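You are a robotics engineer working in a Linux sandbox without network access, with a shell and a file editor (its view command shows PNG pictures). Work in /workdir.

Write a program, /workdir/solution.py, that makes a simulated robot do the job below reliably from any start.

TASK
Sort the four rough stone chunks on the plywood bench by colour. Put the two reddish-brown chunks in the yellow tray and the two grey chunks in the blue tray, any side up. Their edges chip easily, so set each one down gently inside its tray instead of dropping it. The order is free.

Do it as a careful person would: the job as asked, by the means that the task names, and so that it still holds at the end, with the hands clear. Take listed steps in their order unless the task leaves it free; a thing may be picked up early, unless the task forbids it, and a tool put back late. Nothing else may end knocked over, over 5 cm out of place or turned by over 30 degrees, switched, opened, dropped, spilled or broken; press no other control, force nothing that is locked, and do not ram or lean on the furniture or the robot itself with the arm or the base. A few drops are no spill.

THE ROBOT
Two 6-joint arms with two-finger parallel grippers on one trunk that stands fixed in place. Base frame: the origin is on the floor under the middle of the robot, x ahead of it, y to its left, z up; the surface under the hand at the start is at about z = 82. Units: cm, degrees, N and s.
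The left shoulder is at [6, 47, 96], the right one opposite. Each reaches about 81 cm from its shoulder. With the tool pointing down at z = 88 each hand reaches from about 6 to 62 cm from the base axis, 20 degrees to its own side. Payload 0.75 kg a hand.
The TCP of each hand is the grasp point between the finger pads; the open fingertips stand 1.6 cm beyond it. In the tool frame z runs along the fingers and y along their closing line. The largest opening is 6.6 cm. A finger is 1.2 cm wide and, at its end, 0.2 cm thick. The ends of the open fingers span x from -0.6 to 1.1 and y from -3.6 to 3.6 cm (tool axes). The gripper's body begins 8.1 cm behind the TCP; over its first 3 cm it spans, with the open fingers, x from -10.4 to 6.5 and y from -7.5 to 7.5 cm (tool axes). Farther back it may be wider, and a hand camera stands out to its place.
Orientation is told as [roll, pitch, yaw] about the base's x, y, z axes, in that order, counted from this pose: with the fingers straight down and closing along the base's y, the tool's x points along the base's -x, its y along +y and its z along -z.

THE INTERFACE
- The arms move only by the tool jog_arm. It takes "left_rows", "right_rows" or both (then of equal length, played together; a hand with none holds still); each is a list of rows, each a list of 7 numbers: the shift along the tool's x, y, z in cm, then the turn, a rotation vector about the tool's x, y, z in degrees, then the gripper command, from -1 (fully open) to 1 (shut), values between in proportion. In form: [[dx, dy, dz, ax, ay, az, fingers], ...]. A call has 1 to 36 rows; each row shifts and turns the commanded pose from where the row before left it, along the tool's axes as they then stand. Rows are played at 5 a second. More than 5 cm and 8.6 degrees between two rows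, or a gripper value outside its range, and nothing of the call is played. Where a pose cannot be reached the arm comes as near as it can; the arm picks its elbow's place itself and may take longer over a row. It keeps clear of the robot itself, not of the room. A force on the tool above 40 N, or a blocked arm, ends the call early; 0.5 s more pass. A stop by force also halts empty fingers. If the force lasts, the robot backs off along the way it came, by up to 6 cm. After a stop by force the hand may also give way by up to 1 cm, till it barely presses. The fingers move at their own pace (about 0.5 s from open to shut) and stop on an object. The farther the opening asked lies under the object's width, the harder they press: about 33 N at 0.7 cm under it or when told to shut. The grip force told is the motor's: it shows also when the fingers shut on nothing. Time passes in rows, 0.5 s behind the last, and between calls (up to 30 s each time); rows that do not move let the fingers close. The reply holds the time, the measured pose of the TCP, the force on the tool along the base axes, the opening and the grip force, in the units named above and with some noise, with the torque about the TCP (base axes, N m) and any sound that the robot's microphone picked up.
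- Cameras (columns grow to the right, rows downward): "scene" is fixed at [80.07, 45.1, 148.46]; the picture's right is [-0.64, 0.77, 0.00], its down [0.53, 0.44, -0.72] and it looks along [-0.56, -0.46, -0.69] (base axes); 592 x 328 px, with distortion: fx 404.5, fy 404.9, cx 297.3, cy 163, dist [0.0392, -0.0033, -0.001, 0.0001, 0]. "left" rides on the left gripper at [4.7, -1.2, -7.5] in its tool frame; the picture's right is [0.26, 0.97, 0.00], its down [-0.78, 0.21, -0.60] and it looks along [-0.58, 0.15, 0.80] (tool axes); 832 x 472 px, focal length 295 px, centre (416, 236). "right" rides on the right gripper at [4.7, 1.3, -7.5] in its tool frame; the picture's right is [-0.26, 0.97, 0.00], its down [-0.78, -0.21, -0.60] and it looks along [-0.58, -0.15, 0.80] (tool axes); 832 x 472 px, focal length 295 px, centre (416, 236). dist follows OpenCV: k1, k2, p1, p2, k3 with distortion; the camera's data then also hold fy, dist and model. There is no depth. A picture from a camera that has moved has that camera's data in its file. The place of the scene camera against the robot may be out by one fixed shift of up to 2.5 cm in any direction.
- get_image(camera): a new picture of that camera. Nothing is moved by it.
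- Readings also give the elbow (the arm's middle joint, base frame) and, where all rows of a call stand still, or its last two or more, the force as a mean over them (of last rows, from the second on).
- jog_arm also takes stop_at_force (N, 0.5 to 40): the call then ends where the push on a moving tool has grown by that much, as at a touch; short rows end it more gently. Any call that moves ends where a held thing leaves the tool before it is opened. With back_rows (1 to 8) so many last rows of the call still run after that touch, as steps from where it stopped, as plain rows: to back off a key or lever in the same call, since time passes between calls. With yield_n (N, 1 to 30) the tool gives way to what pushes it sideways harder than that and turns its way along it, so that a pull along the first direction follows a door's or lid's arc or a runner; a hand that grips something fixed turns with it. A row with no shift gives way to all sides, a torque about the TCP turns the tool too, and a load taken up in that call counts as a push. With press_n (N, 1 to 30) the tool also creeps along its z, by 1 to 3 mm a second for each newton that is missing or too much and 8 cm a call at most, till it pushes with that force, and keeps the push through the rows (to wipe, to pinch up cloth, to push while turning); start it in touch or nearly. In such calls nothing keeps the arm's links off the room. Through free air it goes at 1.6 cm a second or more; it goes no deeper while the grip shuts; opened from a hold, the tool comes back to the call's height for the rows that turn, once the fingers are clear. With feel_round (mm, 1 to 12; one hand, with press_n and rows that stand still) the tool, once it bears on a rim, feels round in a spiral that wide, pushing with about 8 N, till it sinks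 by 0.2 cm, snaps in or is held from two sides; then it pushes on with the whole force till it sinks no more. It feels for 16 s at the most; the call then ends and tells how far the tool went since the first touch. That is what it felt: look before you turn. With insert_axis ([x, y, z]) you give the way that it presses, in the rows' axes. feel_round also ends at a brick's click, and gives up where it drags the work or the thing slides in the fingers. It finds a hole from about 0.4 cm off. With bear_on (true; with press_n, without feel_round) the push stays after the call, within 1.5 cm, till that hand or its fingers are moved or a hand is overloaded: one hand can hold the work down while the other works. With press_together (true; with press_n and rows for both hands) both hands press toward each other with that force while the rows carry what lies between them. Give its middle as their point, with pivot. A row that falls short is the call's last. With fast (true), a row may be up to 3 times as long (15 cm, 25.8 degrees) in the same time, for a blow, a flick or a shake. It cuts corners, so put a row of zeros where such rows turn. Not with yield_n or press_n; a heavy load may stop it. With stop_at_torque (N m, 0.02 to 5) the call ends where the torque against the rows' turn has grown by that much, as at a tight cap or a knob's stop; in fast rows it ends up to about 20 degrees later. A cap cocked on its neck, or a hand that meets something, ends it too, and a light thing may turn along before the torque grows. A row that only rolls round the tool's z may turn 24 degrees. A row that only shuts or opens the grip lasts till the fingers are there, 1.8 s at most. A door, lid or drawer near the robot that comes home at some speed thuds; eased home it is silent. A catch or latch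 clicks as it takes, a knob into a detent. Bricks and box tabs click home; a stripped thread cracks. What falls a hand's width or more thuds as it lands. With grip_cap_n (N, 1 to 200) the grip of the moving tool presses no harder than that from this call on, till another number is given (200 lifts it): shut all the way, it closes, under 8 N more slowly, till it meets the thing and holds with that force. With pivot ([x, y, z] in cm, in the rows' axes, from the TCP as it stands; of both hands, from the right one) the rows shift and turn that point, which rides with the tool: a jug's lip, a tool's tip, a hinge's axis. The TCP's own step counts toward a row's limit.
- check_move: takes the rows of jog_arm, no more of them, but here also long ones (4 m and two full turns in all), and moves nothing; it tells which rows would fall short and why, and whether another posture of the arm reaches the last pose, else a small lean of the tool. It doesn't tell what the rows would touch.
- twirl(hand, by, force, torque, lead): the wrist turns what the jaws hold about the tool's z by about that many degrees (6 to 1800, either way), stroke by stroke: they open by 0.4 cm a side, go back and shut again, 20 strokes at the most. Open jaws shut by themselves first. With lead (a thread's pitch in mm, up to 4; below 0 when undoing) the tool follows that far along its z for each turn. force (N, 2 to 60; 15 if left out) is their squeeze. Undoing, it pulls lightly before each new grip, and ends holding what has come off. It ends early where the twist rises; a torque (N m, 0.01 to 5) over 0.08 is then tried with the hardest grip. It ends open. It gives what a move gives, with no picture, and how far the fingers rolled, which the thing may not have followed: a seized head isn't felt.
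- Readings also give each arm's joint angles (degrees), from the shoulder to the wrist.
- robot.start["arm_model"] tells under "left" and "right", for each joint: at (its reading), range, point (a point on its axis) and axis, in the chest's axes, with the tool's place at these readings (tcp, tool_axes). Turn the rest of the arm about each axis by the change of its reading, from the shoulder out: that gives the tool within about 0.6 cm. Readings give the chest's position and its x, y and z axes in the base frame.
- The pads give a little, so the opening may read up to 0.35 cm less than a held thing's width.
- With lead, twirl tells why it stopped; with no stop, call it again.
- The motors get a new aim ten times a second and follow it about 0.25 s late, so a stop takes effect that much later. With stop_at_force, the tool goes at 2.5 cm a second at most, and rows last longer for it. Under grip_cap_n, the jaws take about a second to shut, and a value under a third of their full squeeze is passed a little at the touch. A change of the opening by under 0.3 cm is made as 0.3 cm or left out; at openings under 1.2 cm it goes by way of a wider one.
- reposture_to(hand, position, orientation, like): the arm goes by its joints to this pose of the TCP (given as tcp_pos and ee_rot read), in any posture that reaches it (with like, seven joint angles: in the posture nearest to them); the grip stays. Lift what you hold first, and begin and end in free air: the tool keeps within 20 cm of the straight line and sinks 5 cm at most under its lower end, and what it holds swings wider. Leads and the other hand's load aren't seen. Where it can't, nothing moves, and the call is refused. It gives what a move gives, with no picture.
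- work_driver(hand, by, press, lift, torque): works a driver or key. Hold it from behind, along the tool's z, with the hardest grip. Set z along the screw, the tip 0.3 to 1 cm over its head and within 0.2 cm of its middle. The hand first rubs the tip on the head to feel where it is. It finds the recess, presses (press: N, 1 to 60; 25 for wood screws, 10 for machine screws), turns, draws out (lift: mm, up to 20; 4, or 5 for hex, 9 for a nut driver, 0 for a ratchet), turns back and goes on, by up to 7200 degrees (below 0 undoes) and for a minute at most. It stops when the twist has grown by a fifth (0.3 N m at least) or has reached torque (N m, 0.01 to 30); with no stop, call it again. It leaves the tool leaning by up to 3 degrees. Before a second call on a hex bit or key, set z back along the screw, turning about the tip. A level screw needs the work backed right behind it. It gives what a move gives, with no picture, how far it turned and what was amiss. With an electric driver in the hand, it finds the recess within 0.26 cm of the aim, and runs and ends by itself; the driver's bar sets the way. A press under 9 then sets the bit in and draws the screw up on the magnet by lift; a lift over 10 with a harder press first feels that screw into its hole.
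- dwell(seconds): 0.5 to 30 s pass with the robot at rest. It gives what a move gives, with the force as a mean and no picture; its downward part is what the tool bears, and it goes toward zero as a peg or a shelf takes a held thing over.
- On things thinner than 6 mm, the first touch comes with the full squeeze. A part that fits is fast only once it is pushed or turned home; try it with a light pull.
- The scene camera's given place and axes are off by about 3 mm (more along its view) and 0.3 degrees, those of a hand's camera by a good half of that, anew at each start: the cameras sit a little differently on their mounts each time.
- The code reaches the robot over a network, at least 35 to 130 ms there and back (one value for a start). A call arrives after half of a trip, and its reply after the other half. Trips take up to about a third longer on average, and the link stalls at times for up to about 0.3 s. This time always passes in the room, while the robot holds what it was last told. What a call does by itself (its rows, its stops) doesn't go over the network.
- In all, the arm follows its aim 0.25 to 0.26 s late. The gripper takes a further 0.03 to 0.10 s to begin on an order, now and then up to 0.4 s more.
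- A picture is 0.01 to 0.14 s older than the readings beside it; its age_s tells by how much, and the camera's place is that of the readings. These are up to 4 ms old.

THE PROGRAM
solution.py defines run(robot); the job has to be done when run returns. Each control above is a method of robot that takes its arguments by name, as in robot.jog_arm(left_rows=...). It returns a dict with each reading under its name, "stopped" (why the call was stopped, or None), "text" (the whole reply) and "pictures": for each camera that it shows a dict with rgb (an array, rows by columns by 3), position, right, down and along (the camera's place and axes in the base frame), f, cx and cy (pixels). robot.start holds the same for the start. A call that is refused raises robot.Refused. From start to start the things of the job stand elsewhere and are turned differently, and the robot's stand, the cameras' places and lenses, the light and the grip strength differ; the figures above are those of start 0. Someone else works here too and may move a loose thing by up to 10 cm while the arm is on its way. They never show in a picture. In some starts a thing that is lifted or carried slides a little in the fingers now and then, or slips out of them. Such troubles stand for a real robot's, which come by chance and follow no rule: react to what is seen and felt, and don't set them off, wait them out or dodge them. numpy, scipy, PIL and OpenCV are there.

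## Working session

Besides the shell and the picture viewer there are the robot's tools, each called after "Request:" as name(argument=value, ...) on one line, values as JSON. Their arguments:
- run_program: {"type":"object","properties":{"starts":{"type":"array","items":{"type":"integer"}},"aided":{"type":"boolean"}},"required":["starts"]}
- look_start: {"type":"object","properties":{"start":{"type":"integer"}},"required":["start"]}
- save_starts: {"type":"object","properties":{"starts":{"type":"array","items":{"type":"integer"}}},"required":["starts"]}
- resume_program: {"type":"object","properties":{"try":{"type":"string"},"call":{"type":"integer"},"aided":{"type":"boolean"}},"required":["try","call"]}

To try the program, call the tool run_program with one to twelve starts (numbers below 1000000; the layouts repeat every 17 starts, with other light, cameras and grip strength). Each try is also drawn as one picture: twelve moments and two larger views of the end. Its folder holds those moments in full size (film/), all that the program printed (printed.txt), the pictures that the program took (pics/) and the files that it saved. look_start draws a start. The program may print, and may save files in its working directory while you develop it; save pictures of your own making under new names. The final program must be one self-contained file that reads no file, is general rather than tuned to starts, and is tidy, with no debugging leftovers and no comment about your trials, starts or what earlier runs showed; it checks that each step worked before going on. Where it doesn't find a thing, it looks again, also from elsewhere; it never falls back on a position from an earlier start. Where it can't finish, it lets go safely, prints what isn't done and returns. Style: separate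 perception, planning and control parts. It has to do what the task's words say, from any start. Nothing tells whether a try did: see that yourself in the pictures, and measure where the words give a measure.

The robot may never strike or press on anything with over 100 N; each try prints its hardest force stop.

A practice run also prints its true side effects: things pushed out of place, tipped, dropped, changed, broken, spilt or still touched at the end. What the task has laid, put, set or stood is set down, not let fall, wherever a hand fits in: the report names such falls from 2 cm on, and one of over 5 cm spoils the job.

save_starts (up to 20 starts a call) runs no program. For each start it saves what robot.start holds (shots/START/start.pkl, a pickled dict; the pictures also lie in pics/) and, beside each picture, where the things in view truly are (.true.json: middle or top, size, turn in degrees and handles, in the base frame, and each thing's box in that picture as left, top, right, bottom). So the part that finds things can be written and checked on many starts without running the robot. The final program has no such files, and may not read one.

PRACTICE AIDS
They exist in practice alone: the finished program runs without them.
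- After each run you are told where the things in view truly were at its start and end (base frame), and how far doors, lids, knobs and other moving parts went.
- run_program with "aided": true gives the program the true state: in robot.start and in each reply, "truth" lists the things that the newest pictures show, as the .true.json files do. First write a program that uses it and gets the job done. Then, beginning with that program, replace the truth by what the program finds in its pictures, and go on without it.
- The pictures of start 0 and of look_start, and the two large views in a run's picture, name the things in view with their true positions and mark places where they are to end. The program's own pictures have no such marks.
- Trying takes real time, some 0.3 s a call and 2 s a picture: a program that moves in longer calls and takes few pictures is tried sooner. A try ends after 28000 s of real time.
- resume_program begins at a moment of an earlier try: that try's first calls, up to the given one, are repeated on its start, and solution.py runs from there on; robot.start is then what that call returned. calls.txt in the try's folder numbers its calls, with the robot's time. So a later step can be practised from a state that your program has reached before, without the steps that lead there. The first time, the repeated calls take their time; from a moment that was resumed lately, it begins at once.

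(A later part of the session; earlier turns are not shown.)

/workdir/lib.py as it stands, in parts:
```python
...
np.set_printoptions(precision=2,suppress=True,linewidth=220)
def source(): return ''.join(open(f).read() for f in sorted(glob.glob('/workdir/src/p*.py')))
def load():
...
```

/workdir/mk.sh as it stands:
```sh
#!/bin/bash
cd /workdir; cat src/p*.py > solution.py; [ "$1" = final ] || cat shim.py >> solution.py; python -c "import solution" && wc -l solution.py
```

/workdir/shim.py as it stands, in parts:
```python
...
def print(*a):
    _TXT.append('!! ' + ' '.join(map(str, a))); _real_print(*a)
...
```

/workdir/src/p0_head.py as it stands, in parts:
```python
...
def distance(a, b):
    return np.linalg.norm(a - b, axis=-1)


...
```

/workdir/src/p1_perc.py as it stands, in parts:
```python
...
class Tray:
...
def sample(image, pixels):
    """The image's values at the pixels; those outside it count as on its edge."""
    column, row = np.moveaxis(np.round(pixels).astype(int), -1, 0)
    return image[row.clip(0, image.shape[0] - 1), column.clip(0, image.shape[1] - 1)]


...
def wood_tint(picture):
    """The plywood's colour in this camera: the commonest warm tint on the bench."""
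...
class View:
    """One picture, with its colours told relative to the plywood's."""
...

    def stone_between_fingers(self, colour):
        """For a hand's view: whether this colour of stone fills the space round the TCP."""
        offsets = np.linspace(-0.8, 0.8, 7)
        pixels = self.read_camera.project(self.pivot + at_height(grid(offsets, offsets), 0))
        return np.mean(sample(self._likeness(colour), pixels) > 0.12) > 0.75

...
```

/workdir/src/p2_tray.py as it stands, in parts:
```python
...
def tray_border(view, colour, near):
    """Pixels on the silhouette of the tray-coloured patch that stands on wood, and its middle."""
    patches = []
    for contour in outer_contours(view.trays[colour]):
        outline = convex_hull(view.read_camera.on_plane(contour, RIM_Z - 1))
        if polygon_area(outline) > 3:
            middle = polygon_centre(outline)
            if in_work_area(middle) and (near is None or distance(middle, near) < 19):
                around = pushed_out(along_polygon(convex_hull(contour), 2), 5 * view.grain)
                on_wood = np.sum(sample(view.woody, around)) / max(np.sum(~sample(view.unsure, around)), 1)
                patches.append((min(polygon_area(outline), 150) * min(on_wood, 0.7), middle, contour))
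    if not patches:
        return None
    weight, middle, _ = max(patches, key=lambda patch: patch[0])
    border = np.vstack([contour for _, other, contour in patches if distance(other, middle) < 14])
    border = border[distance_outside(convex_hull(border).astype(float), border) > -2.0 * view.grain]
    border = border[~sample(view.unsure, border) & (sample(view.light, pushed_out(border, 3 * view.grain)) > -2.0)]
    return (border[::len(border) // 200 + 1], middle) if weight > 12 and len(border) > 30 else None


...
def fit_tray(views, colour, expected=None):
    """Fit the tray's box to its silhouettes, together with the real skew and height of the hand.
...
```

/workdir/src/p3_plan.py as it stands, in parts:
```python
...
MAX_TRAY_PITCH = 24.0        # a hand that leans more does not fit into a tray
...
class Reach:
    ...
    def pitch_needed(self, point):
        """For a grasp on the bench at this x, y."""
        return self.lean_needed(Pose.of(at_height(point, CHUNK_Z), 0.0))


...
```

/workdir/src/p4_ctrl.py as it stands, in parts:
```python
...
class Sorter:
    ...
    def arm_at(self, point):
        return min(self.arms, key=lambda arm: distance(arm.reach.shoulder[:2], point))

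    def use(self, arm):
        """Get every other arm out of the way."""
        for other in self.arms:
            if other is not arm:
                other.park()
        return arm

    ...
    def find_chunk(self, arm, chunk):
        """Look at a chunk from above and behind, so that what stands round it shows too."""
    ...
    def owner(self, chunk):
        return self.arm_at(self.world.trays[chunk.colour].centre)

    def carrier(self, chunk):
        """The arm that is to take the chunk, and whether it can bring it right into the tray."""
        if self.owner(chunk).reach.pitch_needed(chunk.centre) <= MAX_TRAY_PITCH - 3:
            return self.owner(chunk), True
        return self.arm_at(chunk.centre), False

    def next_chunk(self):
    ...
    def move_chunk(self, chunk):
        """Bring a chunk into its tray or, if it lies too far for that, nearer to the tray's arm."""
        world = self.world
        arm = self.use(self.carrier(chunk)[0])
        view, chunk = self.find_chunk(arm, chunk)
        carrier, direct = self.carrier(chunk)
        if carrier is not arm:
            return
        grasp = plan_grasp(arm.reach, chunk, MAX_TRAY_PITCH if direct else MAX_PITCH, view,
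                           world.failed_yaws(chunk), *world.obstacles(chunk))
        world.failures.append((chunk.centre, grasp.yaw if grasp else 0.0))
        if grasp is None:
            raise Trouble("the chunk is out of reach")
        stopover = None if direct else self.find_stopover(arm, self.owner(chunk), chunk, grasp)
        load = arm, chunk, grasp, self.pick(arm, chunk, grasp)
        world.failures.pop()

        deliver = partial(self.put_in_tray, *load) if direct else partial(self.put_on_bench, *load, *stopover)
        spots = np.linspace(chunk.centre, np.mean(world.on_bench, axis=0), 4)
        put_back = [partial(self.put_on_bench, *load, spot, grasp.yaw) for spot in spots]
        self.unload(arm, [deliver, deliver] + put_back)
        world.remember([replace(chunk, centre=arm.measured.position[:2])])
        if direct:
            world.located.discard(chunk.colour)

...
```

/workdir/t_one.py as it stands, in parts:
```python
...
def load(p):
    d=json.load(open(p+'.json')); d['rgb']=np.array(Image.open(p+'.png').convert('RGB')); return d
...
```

View /workdir/v_one.png

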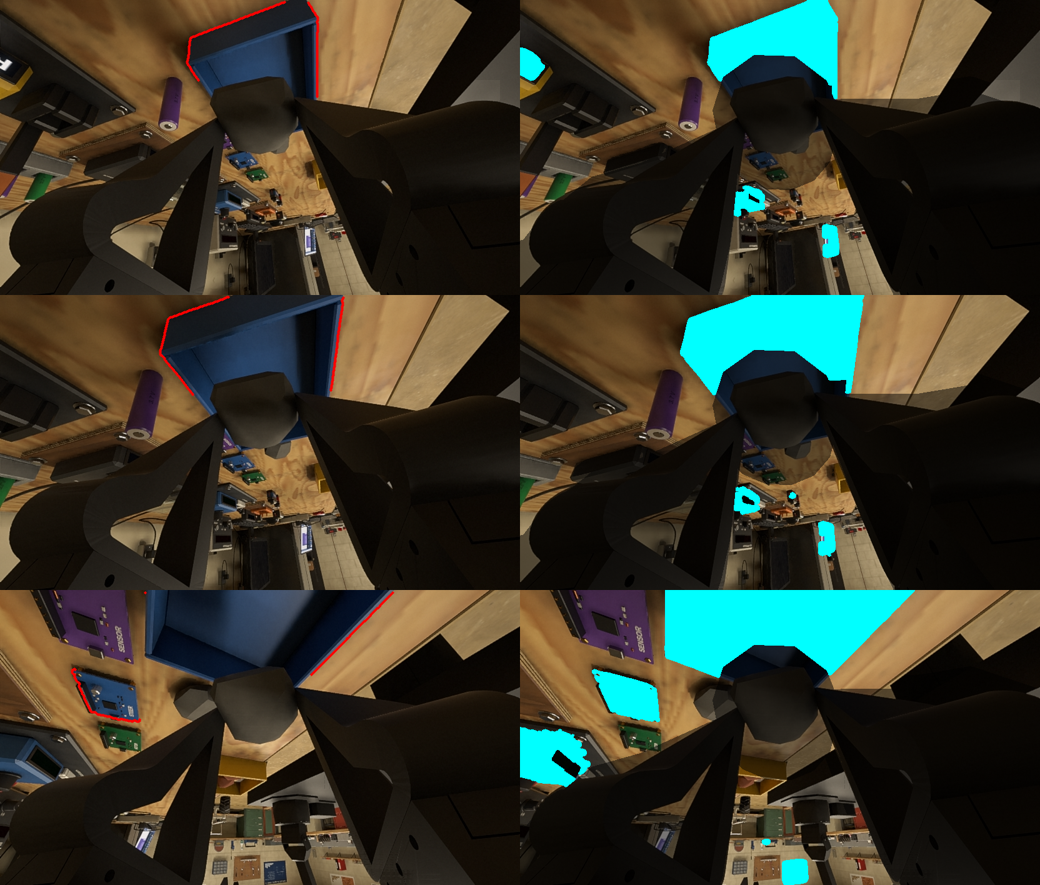

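```bash
cd /workdir && python3 - <<'E'
import glob
def rep(old,new):
    hits=[f for f in glob.glob('/workdir/src/p*.py') if old in open(f).read()]
    assert len(hits)==1,(old,hits)
    s=open(hits[0]).read(); assert s.count(old)==1; open(hits[0],'w').write(s.replace(old,new))
rep('''    weight, middle, _ = max(patches, key=lambda patch: patch[0])
    border = np.vstack([contour for _, other, contour in patches if distance(other, middle) < 14])
''','''    weight, middle, main = max(patches, key=lambda patch: patch[0])
    border = np.vstack([contour for _, other, contour in patches
                        if contour is main or distance(other, middle) < 14 and not view.wood_between(main, contour)])
''')
rep('''    def stone_between_fingers(self, colour):
''','''    def wood_between(self, first, second):
        """Whether bare wood shows between two contours, so that they are not parts of one box."""
        line = np.linspace(first.mean(axis=0), second.mean(axis=0), 50)
        bare = self.woody & ~self.unsure & ~self.trays["yellow"]
        return np.mean(sample(bare, line)) > 0.07

    def stone_between_fingers(self, colour):
''')
rep('''        """The arm that is to take the chunk, and whether it can bring it right into the tray."""
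        if self.owner(chunk).reach.pitch_needed(chunk.centre) <= MAX_TRAY_PITCH - 3:
            return self.owner(chunk), True
        return self.arm_at(chunk.centre), False
''','''        """The arm that is to take the chunk."""
        return self.owner(chunk) if self.is_handy(chunk) else self.arm_at(chunk.centre)
''')
rep('''    def carrier(self, chunk):
''','''    def is_handy(self, chunk):
        """Whether the tray's arm can grasp the chunk upright enough to set it into the tray."""
        return self.owner(chunk).reach.pitch_needed(chunk.centre) <= MAX_TRAY_PITCH - 3

    def carrier(self, chunk):
''')
rep('''        arm = self.use(self.carrier(chunk)[0])
        view, chunk = self.find_chunk(arm, chunk)
        carrier, direct = self.carrier(chunk)
        if carrier is not arm:
            return
''','''        arm = self.use(self.carrier(chunk))
        view, chunk = self.find_chunk(arm, chunk)
        if self.carrier(chunk) is not arm:       # change arms once only: they may never agree on its place
            arm = self.use(self.carrier(chunk))
            view, chunk = self.find_chunk(arm, chunk)
        direct = arm is self.owner(chunk) and self.is_handy(chunk)
''')
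E
./mk.sh final; cat > t_seq2.py <<'E'
"""Tray fits on the hand pictures of unaided runs, old build against new."""
import sys,json,glob,numpy as np,importlib
from multiprocessing import Pool
import t_one as T, final_v2 as OLD, solution as NEW
np.set_printoptions(precision=2,suppress=True,linewidth=200)
def trays(start):
    t=json.load(open(glob.glob(f'shots/{start%17}/**/*scene.true.json',recursive=True)[0]))
    t=t if isinstance(t,list) else t['things']
    return [x for x in t if 'tray' in x['name']]
def one(d):
    start=int(d.split('start')[1].split('/')[0]); TR=trays(start); out=[]
    F=[(f.split('/')[-1][:-5],json.load(open(f))['position']) for f in sorted(glob.glob(d+'*.json')) if 'scene' not in f][2:]
    low=[i for i,f in enumerate(F) if f[1][2]<93.5]
    jobs=[([F[0][0]],False),([F[1][0]],False)]
    for a,b in zip(low,low[1:]):
        h=F[a][0].split('_')[1]; seq=F[a+1:b+1]
        t=TR[0 if h=='left' else 1]
        if 3<=len(seq)<=4 and all(h in s[0] for s in seq) and seq[1][1][2]<101 and np.hypot(*(np.array(seq[-1][1][:2])-t['centre'][:2]))<12:
            n=[s[0] for s in seq]; jobs+=[(n[:1],True),(n[:2],True),(n[-1:],True),([F[b+1][0]],False)]+([(n[:3],True)] if len(n)==4 else [])
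    if 'start10200' in d: jobs+=[(['135_right','137_right','139_right'],True),(['143_right','145_right','147_right'],True)]
    for names,held in jobs:
        h=names[0].split('_')[1]; t=TR[0 if h=='left' else 1]; col='yellow' if h=='left' else 'blue'; r=[]; B=[]
        VS=[]
        for S in (OLD,NEW):
            T.S=S; V=[T.view(d,n,4.2 if held else 6.5,held) for n in names]; VS.append(V)
            B.append([S.tray_border(v,col,np.array(t['centre'][:2])) for v in V])
        same=all((a is None and b is None) or (a and b and a[0].shape==b[0].shape and (a[0]==b[0]).all()) for a,b in zip(*B))
        if not same:
            for S,V in zip((OLD,NEW),VS):
                f=S.fit_tray(V,col,S.Tray(col,np.array(t['centre'][:2])+[.5,-.5],t['yaw']+2))
                r.append((np.linalg.norm(f.tray.centre-t['centre'][:2]),f.doubt) if f else (9,9))
        out.append((d[5:-6],names,same,np.array(r).ravel()))
    return out
if __name__=='__main__':
    R=sum(Pool(4).map(one,sorted(glob.glob('runs/01[89]_*/pics/')+glob.glob('runs/027_*/pics/')),1),[])
    print(len(R),'fits; changed',sum(not r[2] for r in R))
    for r in R:
        if not r[2]: print(r[0],r[1],r[3])
E
time python3 t_seq2.py
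```

```text
1245 solution.py
760 fits; changed 21
018_start104 ['220_right'] [0.52 0.17 0.56 0.16]
018_start108 ['170_left'] [0.52 0.17 3.22 0.58]
018_start110 ['108_right'] [1.17 0.2  0.9  0.18]
018_start111 ['223_left'] [0.81 0.22 3.16 0.51]
018_start113 ['111_right'] [0.22 0.17 0.26 0.15]
018_start113 ['161_left'] [0.59 0.22 3.09 0.55]
019_start1207 ['257_right'] [5.21 0.22 0.29 0.23]
019_start5759 ['195_right', '197_right'] [0.54 0.33 0.3  0.32]
019_start5759 ['217_right'] [0.28 0.14 0.29 0.22]
019_start5759 ['195_right', '197_right', '199_right'] [0.41 0.08 0.36 0.08]
027_start10200 ['057_left'] [0.11 0.22 3.47 0.58]
027_start10200 ['194_right', '196_right', '199_right'] [0.41 0.13 0.19 0.11]
027_start10200 ['135_right', '137_right', '139_right'] [9.   9.   0.22 0.1 ]
027_start10200 ['143_right', '145_right', '147_right'] [9.   9.   0.26 0.11]
027_start10202 ['223_right'] [0.26 0.17 0.27 0.16]
027_start10204 ['112_right'] [0.35 0.16 0.35 0.16]
027_start10206 ['110_left'] [0.57 0.17 2.99 0.6 ]
027_start10208 ['224_right'] [0.61 0.15 0.61 0.13]
027_start10209 ['173_left'] [0.44 0.2  0.34 1.14]
027_start10211 ['164_left'] [0.76 0.23 0.72 1.04]
027_start10211 ['190_left', '192_left', '195_left'] [0.83 0.1  0.87 0.1 ]
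real	1m18.529s
user	2m26.826s
sys	0m4.507s
```

```bash
cd /workdir && python3 - <<'E'
import glob
def rep(old,new):
    hits=[f for f in glob.glob('/workdir/src/p*.py') if old in open(f).read()]
    assert len(hits)==1,(old,hits)
    s=open(hits[0]).read(); assert s.count(old)==1; open(hits[0],'w').write(s.replace(old,new))
rep('''    border = np.vstack([contour for _, other, contour in patches
                        if contour is main or distance(other, middle) < 14 and not view.wood_between(main, contour)])
''','''    parts = [contour for _, other, contour in patches if distance(other, middle) < 14]
    if colour != "yellow":                       # shaded yellow passes for wood
        parts = [contour for contour in parts if contour is main or not view.wood_between(main, contour)]
    border = np.vstack(parts)
''')
rep('''        bare = self.woody & ~self.unsure & ~self.trays["yellow"]
        return np.mean(sample(bare, line)) > 0.07
''','''        return np.mean(sample(self.woody & ~self.unsure, line)) > 0.07
''')
E
./mk.sh final; python3 t_seq2.py; cat > t_scene2.py <<'E'
import pickle,glob,json,numpy as np, final_v2 as OLD, solution as NEW
from multiprocessing import Pool
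import t_seq2 as Q
def one(f):
    st=pickle.load(open(f,'rb')); s=int(f.split('/')[1]); pic=st['pictures']['scene']; t=Q.trays(s)[-1]; r=[]
    for S in (OLD,NEW):
        fit=S.fit_tray([S.View(pic,S.wood_tint(pic))],'blue'); r.append(round(float(np.linalg.norm(fit.tray.centre-t['centre'][:2])),2) if fit else 99)
    return s,r
R=Pool(4).map(one,glob.glob('shots/*/start.pkl'))
print(len(R),'changed',[x for x in R if x[1][0]!=x[1][1]],'bad',[x for x in R if x[1][1]>4])
E
python3 t_scene2.py
```

```text
1246 solution.py
760 fits; changed 13
018_start104 ['220_right'] [0.52 0.17 0.56 0.16]
018_start110 ['108_right'] [1.17 0.2  0.9  0.18]
018_start113 ['111_right'] [0.22 0.17 0.26 0.15]
019_start1207 ['257_right'] [5.21 0.22 0.29 0.23]
019_start5759 ['195_right', '197_right'] [0.54 0.33 0.3  0.32]
019_start5759 ['217_right'] [0.28 0.14 0.29 0.22]
019_start5759 ['195_right', '197_right', '199_right'] [0.41 0.08 0.36 0.08]
027_start10200 ['194_right', '196_right', '199_right'] [0.41 0.13 0.19 0.11]
027_start10200 ['135_right', '137_right', '139_right'] [9.   9.   0.22 0.1 ]
027_start10200 ['143_right', '145_right', '147_right'] [9.   9.   0.26 0.11]
027_start10202 ['223_right'] [0.26 0.17 0.27 0.16]
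027_start10204 ['112_right'] [0.35 0.16 0.35 0.16]
027_start10208 ['224_right'] [0.61 0.15 0.61 0.13]
77 changed [] bad []
```

```bash
cd /workdir && cp solution.py final_v3.py && wc -l solution.py && python3 -c "import ast;ast.parse(open('solution.py').read())" && ls
```

```text
1246 solution.py
col.py
dbg.py
dbg2.py
desc.py
ed.py
explib.py
feat.py
final_v1.py
final_v2.py
final_v3.py
fing.py
fitcam.py
inject.py
lib.py
mk.sh
mont.py
old
old2
pics
probe.py
probe_body.py
runs
shim.py
shots
show.py
show2.py
solution.py
src
stall.py
start0
t_all.py
t_between.py
t_bot.py
t_desc.py
t_feat.py
t_force.py
t_force2.py
t_force3.py
t_hand.py
t_hold.py
t_one.py
t_plan.py
t_relay.py
t_runs.py
t_scene.py
t_scene2.py
t_seq.py
t_seq2.py
t_tray.py
t_yel.py
tr.sh
v_1207.png
v_1207b.png
v_2416.png
v_4648.png
v_force.png
v_one.png
v_tray.py
vb.py
```

```bash
cd /workdir && sed -n 1,420p solution.py
```

```text
"""Sort the stone chunks by colour: reddish-brown to the yellow tray, grey to the blue tray.

Perception  finds chunks, trays and clutter in the scene and hand pictures.
Planning    chooses the arm, the grasp and the place where a chunk is set down.
Control     moves the arms, feels for touch and checks every step.

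Lengths are in cm, angles in degrees, places in the base frame unless told otherwise.
"""
import itertools
from contextlib import suppress
from dataclasses import dataclass, replace
from functools import partial

import cv2
import numpy as np
from scipy.optimize import least_squares
from scipy.spatial.transform import Rotation

TRAY_FOR = {"red": "yellow", "grey": "blue"}
CHUNKS_PER_TRAY = 2

BENCH_Z = 82.0
WORK_AREA = ((24.0, 66.0), (-58.0, 58.0))      # x and y ranges that are searched
CHUNK_HEIGHT = 3.1
CHUNK_Z = BENCH_Z + CHUNK_HEIGHT / 2
TRAY_SIZE = np.array([15.0, 11.0, 4.0])
TRAY_WALL = 0.4                                # also the thickness of its floor
RIM_Z = BENCH_Z + TRAY_SIZE[2]

MAX_GAP = 6.6
PAD = np.array([0.2, 0.0, 0.0])                # middle of the pads, tool frame
# Cuts through a finger from its tip up: tool z, x from, x to, and inner and outer
# face measured outward from half the gap.
FINGER = np.array([[1.6, -0.25, 0.85, 0.0, 0.2],
                   [-0.4, -1.0, 1.4, 0.15, 1.25],
                   [-2.7, -1.9, 2.0, 0.35, 2.4],
                   [-3.9, -2.3, 2.6, 0.45, 2.6],
                   [-5.2, -2.4, 2.6, 0.55, 2.7],
                   [-8.1, -1.9, 1.9, 0.8, 2.7]])
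# The underside of the gripper's body, tool frame.
BODY = np.array([[x, y, -8.1] for x, y in ((6.5, 4), (3, 7.5), (-4, 7.5), (-10.4, 4),
                                           (-10.4, -4), (-4, -7.5), (3, -7.5), (6.5, -4))])


# ========================================================================= geometry

def turn(axes, degrees):
    return Rotation.from_euler(axes, degrees, degrees=True).as_matrix()


def flat_turn(degrees):
    cos, sin = direction(degrees)
    return np.array([[cos, -sin], [sin, cos]])


def lean(angles):
    """The rotation by a rotation vector in degrees; its z may be left out."""
    return Rotation.from_rotvec(np.append(angles, 0.0)[:3], degrees=True).as_matrix()


def direction(degrees):
    return np.array([np.cos(np.radians(degrees)), np.sin(np.radians(degrees))])


def distance(a, b):
    return np.linalg.norm(a - b, axis=-1)


def at_height(points, z):
    return np.concatenate([points, np.full(np.shape(points)[:-1] + (1,), z)], axis=-1)


def nearest_half_turn(angle, wanted):
    """The angle, give or take half turns, that is nearest to the wanted one."""
    return wanted + (angle - wanted + 90) % 180 - 90


def in_work_area(point):
    return all(low < value < high for value, (low, high) in zip(point, WORK_AREA))


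def grid(xs, ys):
    return np.array(list(itertools.product(xs, ys)), float)


def bench_grid(spacing):
    return grid(*(np.arange(low, high, spacing) for low, high in WORK_AREA))


def convex_hull(points):
    return points[cv2.convexHull(points.astype(np.float32), returnPoints=False)[:, 0]]


def polygon_area(polygon):
    return cv2.contourArea(polygon.astype(np.float32))


def polygon_centre(polygon):
    moments = cv2.moments(polygon.astype(np.float32))
    return np.array([moments["m10"], moments["m01"]]) / moments["m00"]


def along_polygon(corners, spacing):
    """Points no farther than spacing apart round a closed polygon."""
    return np.vstack([np.linspace(a, b, int(distance(a, b) / spacing) + 1, endpoint=False)
                      for a, b in zip(corners, np.roll(corners, -1, axis=0))])


def distance_outside(polygon, points):
    """Signed distance of points from a convex polygon; below zero inside."""
    edges = np.roll(polygon, -1, axis=0) - polygon
    normals = edges[:, ::-1] * [1, -1] / np.linalg.norm(edges, axis=1, keepdims=True).clip(1e-9)
    normals *= np.sign(np.sum((polygon - polygon.mean(axis=0)) * normals, axis=1, keepdims=True))
    return np.max(points @ normals.T - np.sum(polygon * normals, axis=1), axis=-1)


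def finger_corners(gap, side):
    """Corners of one finger's cuts in the tool frame, [cut, corner, xyz]; side is +1 or -1."""
    return np.array([[[x, side * (gap / 2 + y), z] for x, y in
                      ((x0, inner), (x1, inner), (x1, outer), (x0, outer))]
                     for z, x0, x1, inner, outer in FINGER])


# ======================================================================= perception

# Per colour of stone, relative to the plywood: the ranges of log(red / green) and of
# log(blue / green), and how much the former and the log brightness may vary over one chunk.
STONE_LOOKS = {"red": ((0.13, 0.42), (-0.3, 0.3), 0.12, 0.47),
               "grey": ((-0.31, -0.1), (0.14, 0.52), 0.04, 0.36)}


@dataclass(eq=False)
class Chunk:
    colour: str
    centre: np.ndarray       # x, y
    shape: np.ndarray        # convex outline seen from above, about the centre
    pixel: np.ndarray        # the centre in the picture
    whole: bool              # not cut off by a finger or by the picture's edge
    in_tray: bool            # a tray's colour shows round it
    score: float             # how like a chunk's its outline is

    @property
    def outline(self):
        return self.centre + self.shape


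@dataclass
class Tray:
    colour: str
    centre: np.ndarray       # x, y
    yaw: float               # heading from its near end to its far end

    def corners(self):
        signs = np.array([[1, 1], [-1, 1], [-1, -1], [1, -1]])
        return self.centre + signs * TRAY_SIZE[:2] / 2 @ flat_turn(self.yaw).T

    def depth_inside(self, points):
        """How far points lie inside the outer wall; below zero outside."""
        return np.min(TRAY_SIZE[:2] / 2 - np.abs((points - self.centre) @ flat_turn(self.yaw)), axis=-1)

    def holds(self, chunk):
        return self.depth_inside(chunk.centre) > 1.5

    def carries(self, chunk, to):
        """The chunk as it lies once this tray has got to another place."""
        rotation = flat_turn(nearest_half_turn(to.yaw - self.yaw, 0))
        return replace(chunk, centre=to.centre + rotation @ (chunk.centre - self.centre),
                       shape=chunk.shape @ rotation.T)


class Camera:
    """Where a picture was taken from, and its lens."""

    def __init__(self, position, axes, lens):
        self.position, self.axes, self.lens = position, axes, lens

    @classmethod
    def of(cls, picture):
        axes = np.array([picture[key] for key in ("right", "down", "along")], float).T
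        matrix = np.array([[picture["f"], 0, picture["cx"] - 0.5],
                           [0, picture.get("fy", picture["f"]), picture["cy"] - 0.5], [0, 0, 1]])
        distortion = np.array(picture.get("dist", np.zeros(5)), float)
        return cls(np.array(picture["position"], float), axes, (matrix, distortion))

    def pixel_size(self, points):
        """The width of a pixel at these points."""
        return (points - self.position) @ self.axes[:, 2] / self.lens[0][0, 0]

    def project(self, points):
        matrix, (k1, k2, *_) = self.lens
        local = (points - self.position) @ self.axes
        flat = local[..., :2] / np.maximum(local[..., 2:], 0.2)
        r2 = np.minimum(np.sum(flat ** 2, axis=-1, keepdims=True), 2.0)
        return flat * (1 + k1 * r2 + k2 * r2 ** 2) * np.diag(matrix)[:2] + matrix[:2, 2]

    def on_plane(self, pixels, z):
        """The x, y where the sight lines through these pixels meet the height z."""
        flat = cv2.undistortPoints(np.asarray(pixels, float).reshape(-1, 1, 2), *self.lens)[:, 0]
        rays = np.c_[flat, np.ones(len(flat))] @ self.axes.T
        reach = (z - self.position[2]) / np.minimum(rays[:, 2:], -0.02)
        return (self.position[:2] + reach * rays[:, :2]).reshape(np.shape(pixels))


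def log_colour(rgb, blur):
    """Per pixel: log of red over green, log of blue over green, log of green."""
    red, green, blue = cv2.split(np.log(cv2.GaussianBlur(rgb.astype(np.float32), (0, 0), blur) + 4))
    return cv2.merge([red - green, blue - green, green])


def sample(image, pixels):
    """The image's values at the pixels; those outside it count as on its edge."""
    column, row = np.moveaxis(np.round(pixels).astype(int), -1, 0)
    return image[row.clip(0, image.shape[0] - 1), column.clip(0, image.shape[1] - 1)]


def disc(radius):
    return cv2.getStructuringElement(cv2.MORPH_ELLIPSE, (2 * radius + 1, 2 * radius + 1))


def grown(mask, radius):
    return cv2.dilate(mask.astype(np.uint8), disc(radius)) > 0


def without_specks(mask, radius):
    return cv2.morphologyEx(mask.astype(np.uint8), cv2.MORPH_OPEN, disc(radius)) > 0


def outer_contours(mask):
    contours, _ = cv2.findContours(mask.astype(np.uint8), cv2.RETR_CCOMP, cv2.CHAIN_APPROX_NONE)
    return [c[:, 0] for c in contours if cv2.contourArea(c, oriented=True) < -15]


def pushed_out(contour, pixels):
    outward = contour - contour.mean(axis=0)
    return contour + pixels * outward / np.linalg.norm(outward, axis=1, keepdims=True).clip(1)


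def cut_at_waist(contour):
    """The two halves of an outline that is pinched in, as that of two touching chunks is."""
    depth = -distance_outside(convex_hull(contour).astype(float), contour)
    first = np.argmax(depth)
    contour, depth = np.roll(contour, -first, axis=0), np.roll(depth, -first)
    others = np.arange(len(contour) // 4, 3 * len(contour) // 4)
    second = others[np.argmin(distance(contour[others], contour[0]) - depth[others])]
    return contour[:second], contour[second:]


def wood_tint(picture):
    """The plywood's colour in this camera: the commonest warm tint on the bench."""
    points = bench_grid(0.5)
    pixels = Camera.of(picture).project(at_height(points[points[:, 0] > 36], BENCH_Z))
    pixels = pixels[np.all((pixels > 0) & (pixels < picture["rgb"].shape[1::-1]), axis=1)]
    colours = sample(log_colour(picture["rgb"], 1.5), pixels)
    colours = colours[colours[:, 2] > np.percentile(colours[:, 2], 90) - 0.7, :2]
    colours = colours[(colours[:, 0] > 0.1) & (colours[:, 1] < -0.05) & (colours[:, 1] > -0.9)]
    tint = np.median(colours, axis=0)
    for _ in range(3):
        tint = np.median(colours[distance(colours, tint) < 0.2], axis=0)
    return tint


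class View:
    """One picture, with its colours told relative to the plywood's."""

    def __init__(self, picture, tint, hand=None):
        """hand, for a camera that rides on one: its TCP, axes, gap and whether it holds a chunk."""
        self.read_camera = Camera.of(picture)
        self.pivot = hand[0] if hand else self.read_camera.position
        self.grain = 2 if hand else 1
        colour = log_colour(picture["rgb"], 0.7 * self.grain)
        self.red, self.blue = colour[..., 0] - tint[0], colour[..., 1] - tint[1]
        self.light = colour[..., 2] - np.percentile(colour[..., 2], 85)
        self.woody = (np.abs(self.red + 0.4 * self.blue) < 0.09) & (np.abs(self.blue) < 0.3) & (self.light > -2.0)
        self.hidden = self._hand_mask(*hand) if hand else np.zeros(self.red.shape, bool)
        self.unsure = grown(self.hidden, 4)
        self.unsure[:3] = self.unsure[-3:] = self.unsure[:, :3] = self.unsure[:, -3:] = True
        self.trays = {colour: self._tray_mask(colour) for colour in TRAY_FOR.values()}

    def camera(self, skew=(0.0, 0.0), shift=0.0):
        """The camera, if the hand truly is turned by skew and moved by shift from its readings."""
        read, rotation = self.read_camera, lean(skew)
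        return Camera(self.pivot + rotation @ (read.position - self.pivot) + shift, rotation @ read.axes, read.lens)

    def _silhouette(self, solids):
        mask = np.zeros(self.red.shape, np.uint8)
        for points in solids:
            cv2.fillConvexPoly(mask, convex_hull(self.read_camera.project(points)).astype(np.int32), 1)
        return mask

    def _hand_mask(self, tcp, axes, gap, holding):
        cuts = [tcp + finger_corners(gap, side) @ axes.T for side in (1, -1)]
        fingers = self._silhouette(np.vstack(pair) for finger in cuts for pair in zip(finger, finger[1:]))
        mask = (cv2.erode(fingers, disc(8)) > 0) | (grown(fingers, 14) & (self.light < -1.3))
        if holding:
            ring = direction(np.arange(0, 360, 30)).T * [3.4, 3.0]
            load = np.vstack([at_height(ring, 0.3), at_height(0.8 * ring, -1.3)])
            mask |= self._silhouette([tcp + (PAD + load) @ axes.T]) > 0
        return mask

    def _tray_mask(self, colour):
        if colour == "yellow":
            limit = np.interp(self.light, [-2.0, -1.5, -0.5], [-0.48, -0.55, -0.19])    # shade deepens the wood's tint
            yellow = (self.blue + 0.5 * self.red < limit) & (self.red > -0.4) & (self.light > -2.2)
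            return without_specks(yellow & ~self.hidden, self.grain)
        bluish = (self.blue - self.red > 0.36) & (self.red < -0.07) & (self.blue + self.red > -0.05) & ~self.hidden
        core = without_specks(bluish & (self.red < -0.26) & (self.blue > 0.46), self.grain)
        blurred_edge = grown(core, 2 * self.grain)
        shaded_wall = grown(core, 8) & (self.light < -1.25)
        return without_specks(bluish & (blurred_edge | shaded_wall), self.grain)

    def clutter_distance(self, but=None):
        """Per pixel, the distance in pixels to anything but bare wood and the chunk `but`."""
        clutter = ~self.woody & ~self.unsure
        if but:
            solid = np.vstack([at_height(but.outline, CHUNK_Z + dz) for dz in (-0.8, 0.8)])
            clutter &= ~grown(self._silhouette([solid]), 5)
        return cv2.distanceTransform((~without_specks(clutter, 3)).astype(np.uint8), cv2.DIST_L2, 3).clip(0, 1e3)

    def _likeness(self, colour):
        """A map that is near zero on wood and trays, and about 0.25 on a chunk of this colour."""
        if colour == "red":
            likeness = self.red + 0.4 * np.minimum(self.blue, 0.15) - np.maximum(self.blue - 0.35, 0)
        else:
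            likeness = 0.35 * self.blue - 0.7 * self.red
            likeness -= 3 * np.maximum(-0.29 - self.red, 0) + 3 * np.maximum(self.red + 0.03, 0) * (likeness > 0)
            likeness -= 0.5 * np.maximum(-1.5 - self.light, 0)
        return np.where(self.hidden, 0, np.clip(likeness, -0.1, 0.45)).astype(np.float32)

    def wood_between(self, first, second):
        """Whether bare wood shows between two contours, so that they are not parts of one box."""
        line = np.linspace(first.mean(axis=0), second.mean(axis=0), 50)
        return np.mean(sample(self.woody & ~self.unsure, line)) > 0.07

    def stone_between_fingers(self, colour):
        """For a hand's view: whether this colour of stone fills the space round the TCP."""
        offsets = np.linspace(-0.8, 0.8, 7)
        pixels = self.read_camera.project(self.pivot + at_height(grid(offsets, offsets), 0))
        return np.mean(sample(self._likeness(colour), pixels) > 0.12) > 0.75

    def chunks(self, camera=None, known=None):
        """The sharp-edged, convex, evenly tinted patches of a chunk's size and colour.

        Where a chunk is known to lie, less is asked of its looks.
        """
        camera = camera or self.read_camera
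        found = []
        for colour in TRAY_FOR:
            likeness = self._likeness(colour)
            for level in np.arange(0.06, 0.3, 0.025):
                for contour in outer_contours(without_specks(likeness > level, self.grain)):
                    area = polygon_area(camera.on_plane(contour, CHUNK_Z))
                    parts = [contour] if 6 < area < 45 else []
                    parts += cut_at_waist(contour) if 24 < area < 60 else []
                    found += [self._as_chunk(colour, part, likeness, camera, known) for part in parts]
        kept = []
        for chunk in sorted(filter(None, found), key=lambda c: -c.score):
            if all(distance(chunk.centre, other.centre) > 2.8 for other in kept):
                kept.append(chunk)
        return kept

    def _as_chunk(self, colour, contour, likeness, camera, known):
        hull = convex_hull(contour)
        if polygon_area(hull) < 15:
            return None
        outline = camera.on_plane(hull, CHUNK_Z)
        centre = polygon_centre(outline)
        # An oblique view stretches the outline along the line of sight.
        sight = (centre - camera.position[:2]) / (camera.position[2] - CHUNK_Z)
        excess = (1 - 1 / np.sqrt(1 + 0.4 * sight @ sight)) / (sight @ sight + 1e-9)
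        shape = (outline - centre) @ (np.eye(2) - excess * np.outer(sight, sight))
        short, long = sorted(cv2.minAreaRect(shape.astype(np.float32))[1])
        solidity = polygon_area(contour) / polygon_area(hull)
        right_size = 7.5 < polygon_area(shape) < 25 and short > 2.5 and long < 7
        if not (in_work_area(centre) and right_size and solidity > 0.85):
            return None

        middle = polygon_centre(hull)
        body = np.vstack([middle + k * (contour - middle) for k in (0.2, 0.45, 0.7)])
        ring = middle + 1.4 * (contour - middle)
        ring = ring[~sample(self.unsure, ring)]
        on_wood = sample(self.woody, ring)
        in_tray = sample(self.trays["yellow"], ring) | sample(self.trays["blue"], ring)
        expected = known and known.colour == colour and distance(centre, known.centre) < 2.5
        stands_free = np.sum(on_wood | in_tray) >= 0.55 * len(ring)
        like_stone = stands_free and self._is_rough(colour, body, ring[on_wood])
        if not (self._has_tint(colour, body) and (expected or like_stone)):
            return None

        inner, outer = (sample(likeness, pushed_out(contour, step * self.grain)) for step in (-1.5, 1.5))
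        sharpness = np.mean(np.clip(inner - outer, -0.1, 0.2)) * solidity ** 4
        if sharpness < (0.03 if expected else 0.05) * self.grain:
            return None
        return Chunk(colour, centre, shape, camera.project(at_height(centre, CHUNK_Z)),
                     whole=sample(self.unsure, contour).mean() < 0.04, in_tray=in_tray.sum() > 0.6 * len(ring),
                     score=sharpness * np.exp(-((long - 4.7) / 3) ** 2 - ((short - 4.0) / 2) ** 2))

    def _has_tint(self, colour, body):
        red, blue = sample(self.red, body), sample(self.blue, body)
        reds, blues, spread, _ = STONE_LOOKS[colour]
        return reds[0] < np.median(red) < reds[1] and blues[0] < np.median(blue) < blues[1] and red.std() < spread

    def _is_rough(self, colour, body, wood):
        """Whether the pixels of body are faceted and matt, as stone is, and hardly brighter than the wood."""
        light = sample(self.light, body)
        limit = np.percentile(sample(self.light, wood), 75) + 0.08 if len(wood) > len(body) / 5 else np.inf
        return 0.022 < light.std() < STONE_LOOKS[colour][3] and np.median(light) < limit


def triangulate(sightings):
    """From (view, chunk) pairs taken at two heights: the hand's skew and the chunk's true centre.

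    Only the right skew makes the sight lines meet on the bench. None if no likely skew does.
    """
    def centres(skew):
        return [view.camera(skew).on_plane(chunk.pixel, CHUNK_Z) for view, chunk in sightings]

    skew = least_squares(lambda skew: np.r_[np.subtract(*centres(skew)) / 0.15, skew / 4], np.zeros(2)).x
    return (skew, centres(skew)[-1]) if np.linalg.norm(skew) < 11 else None
```

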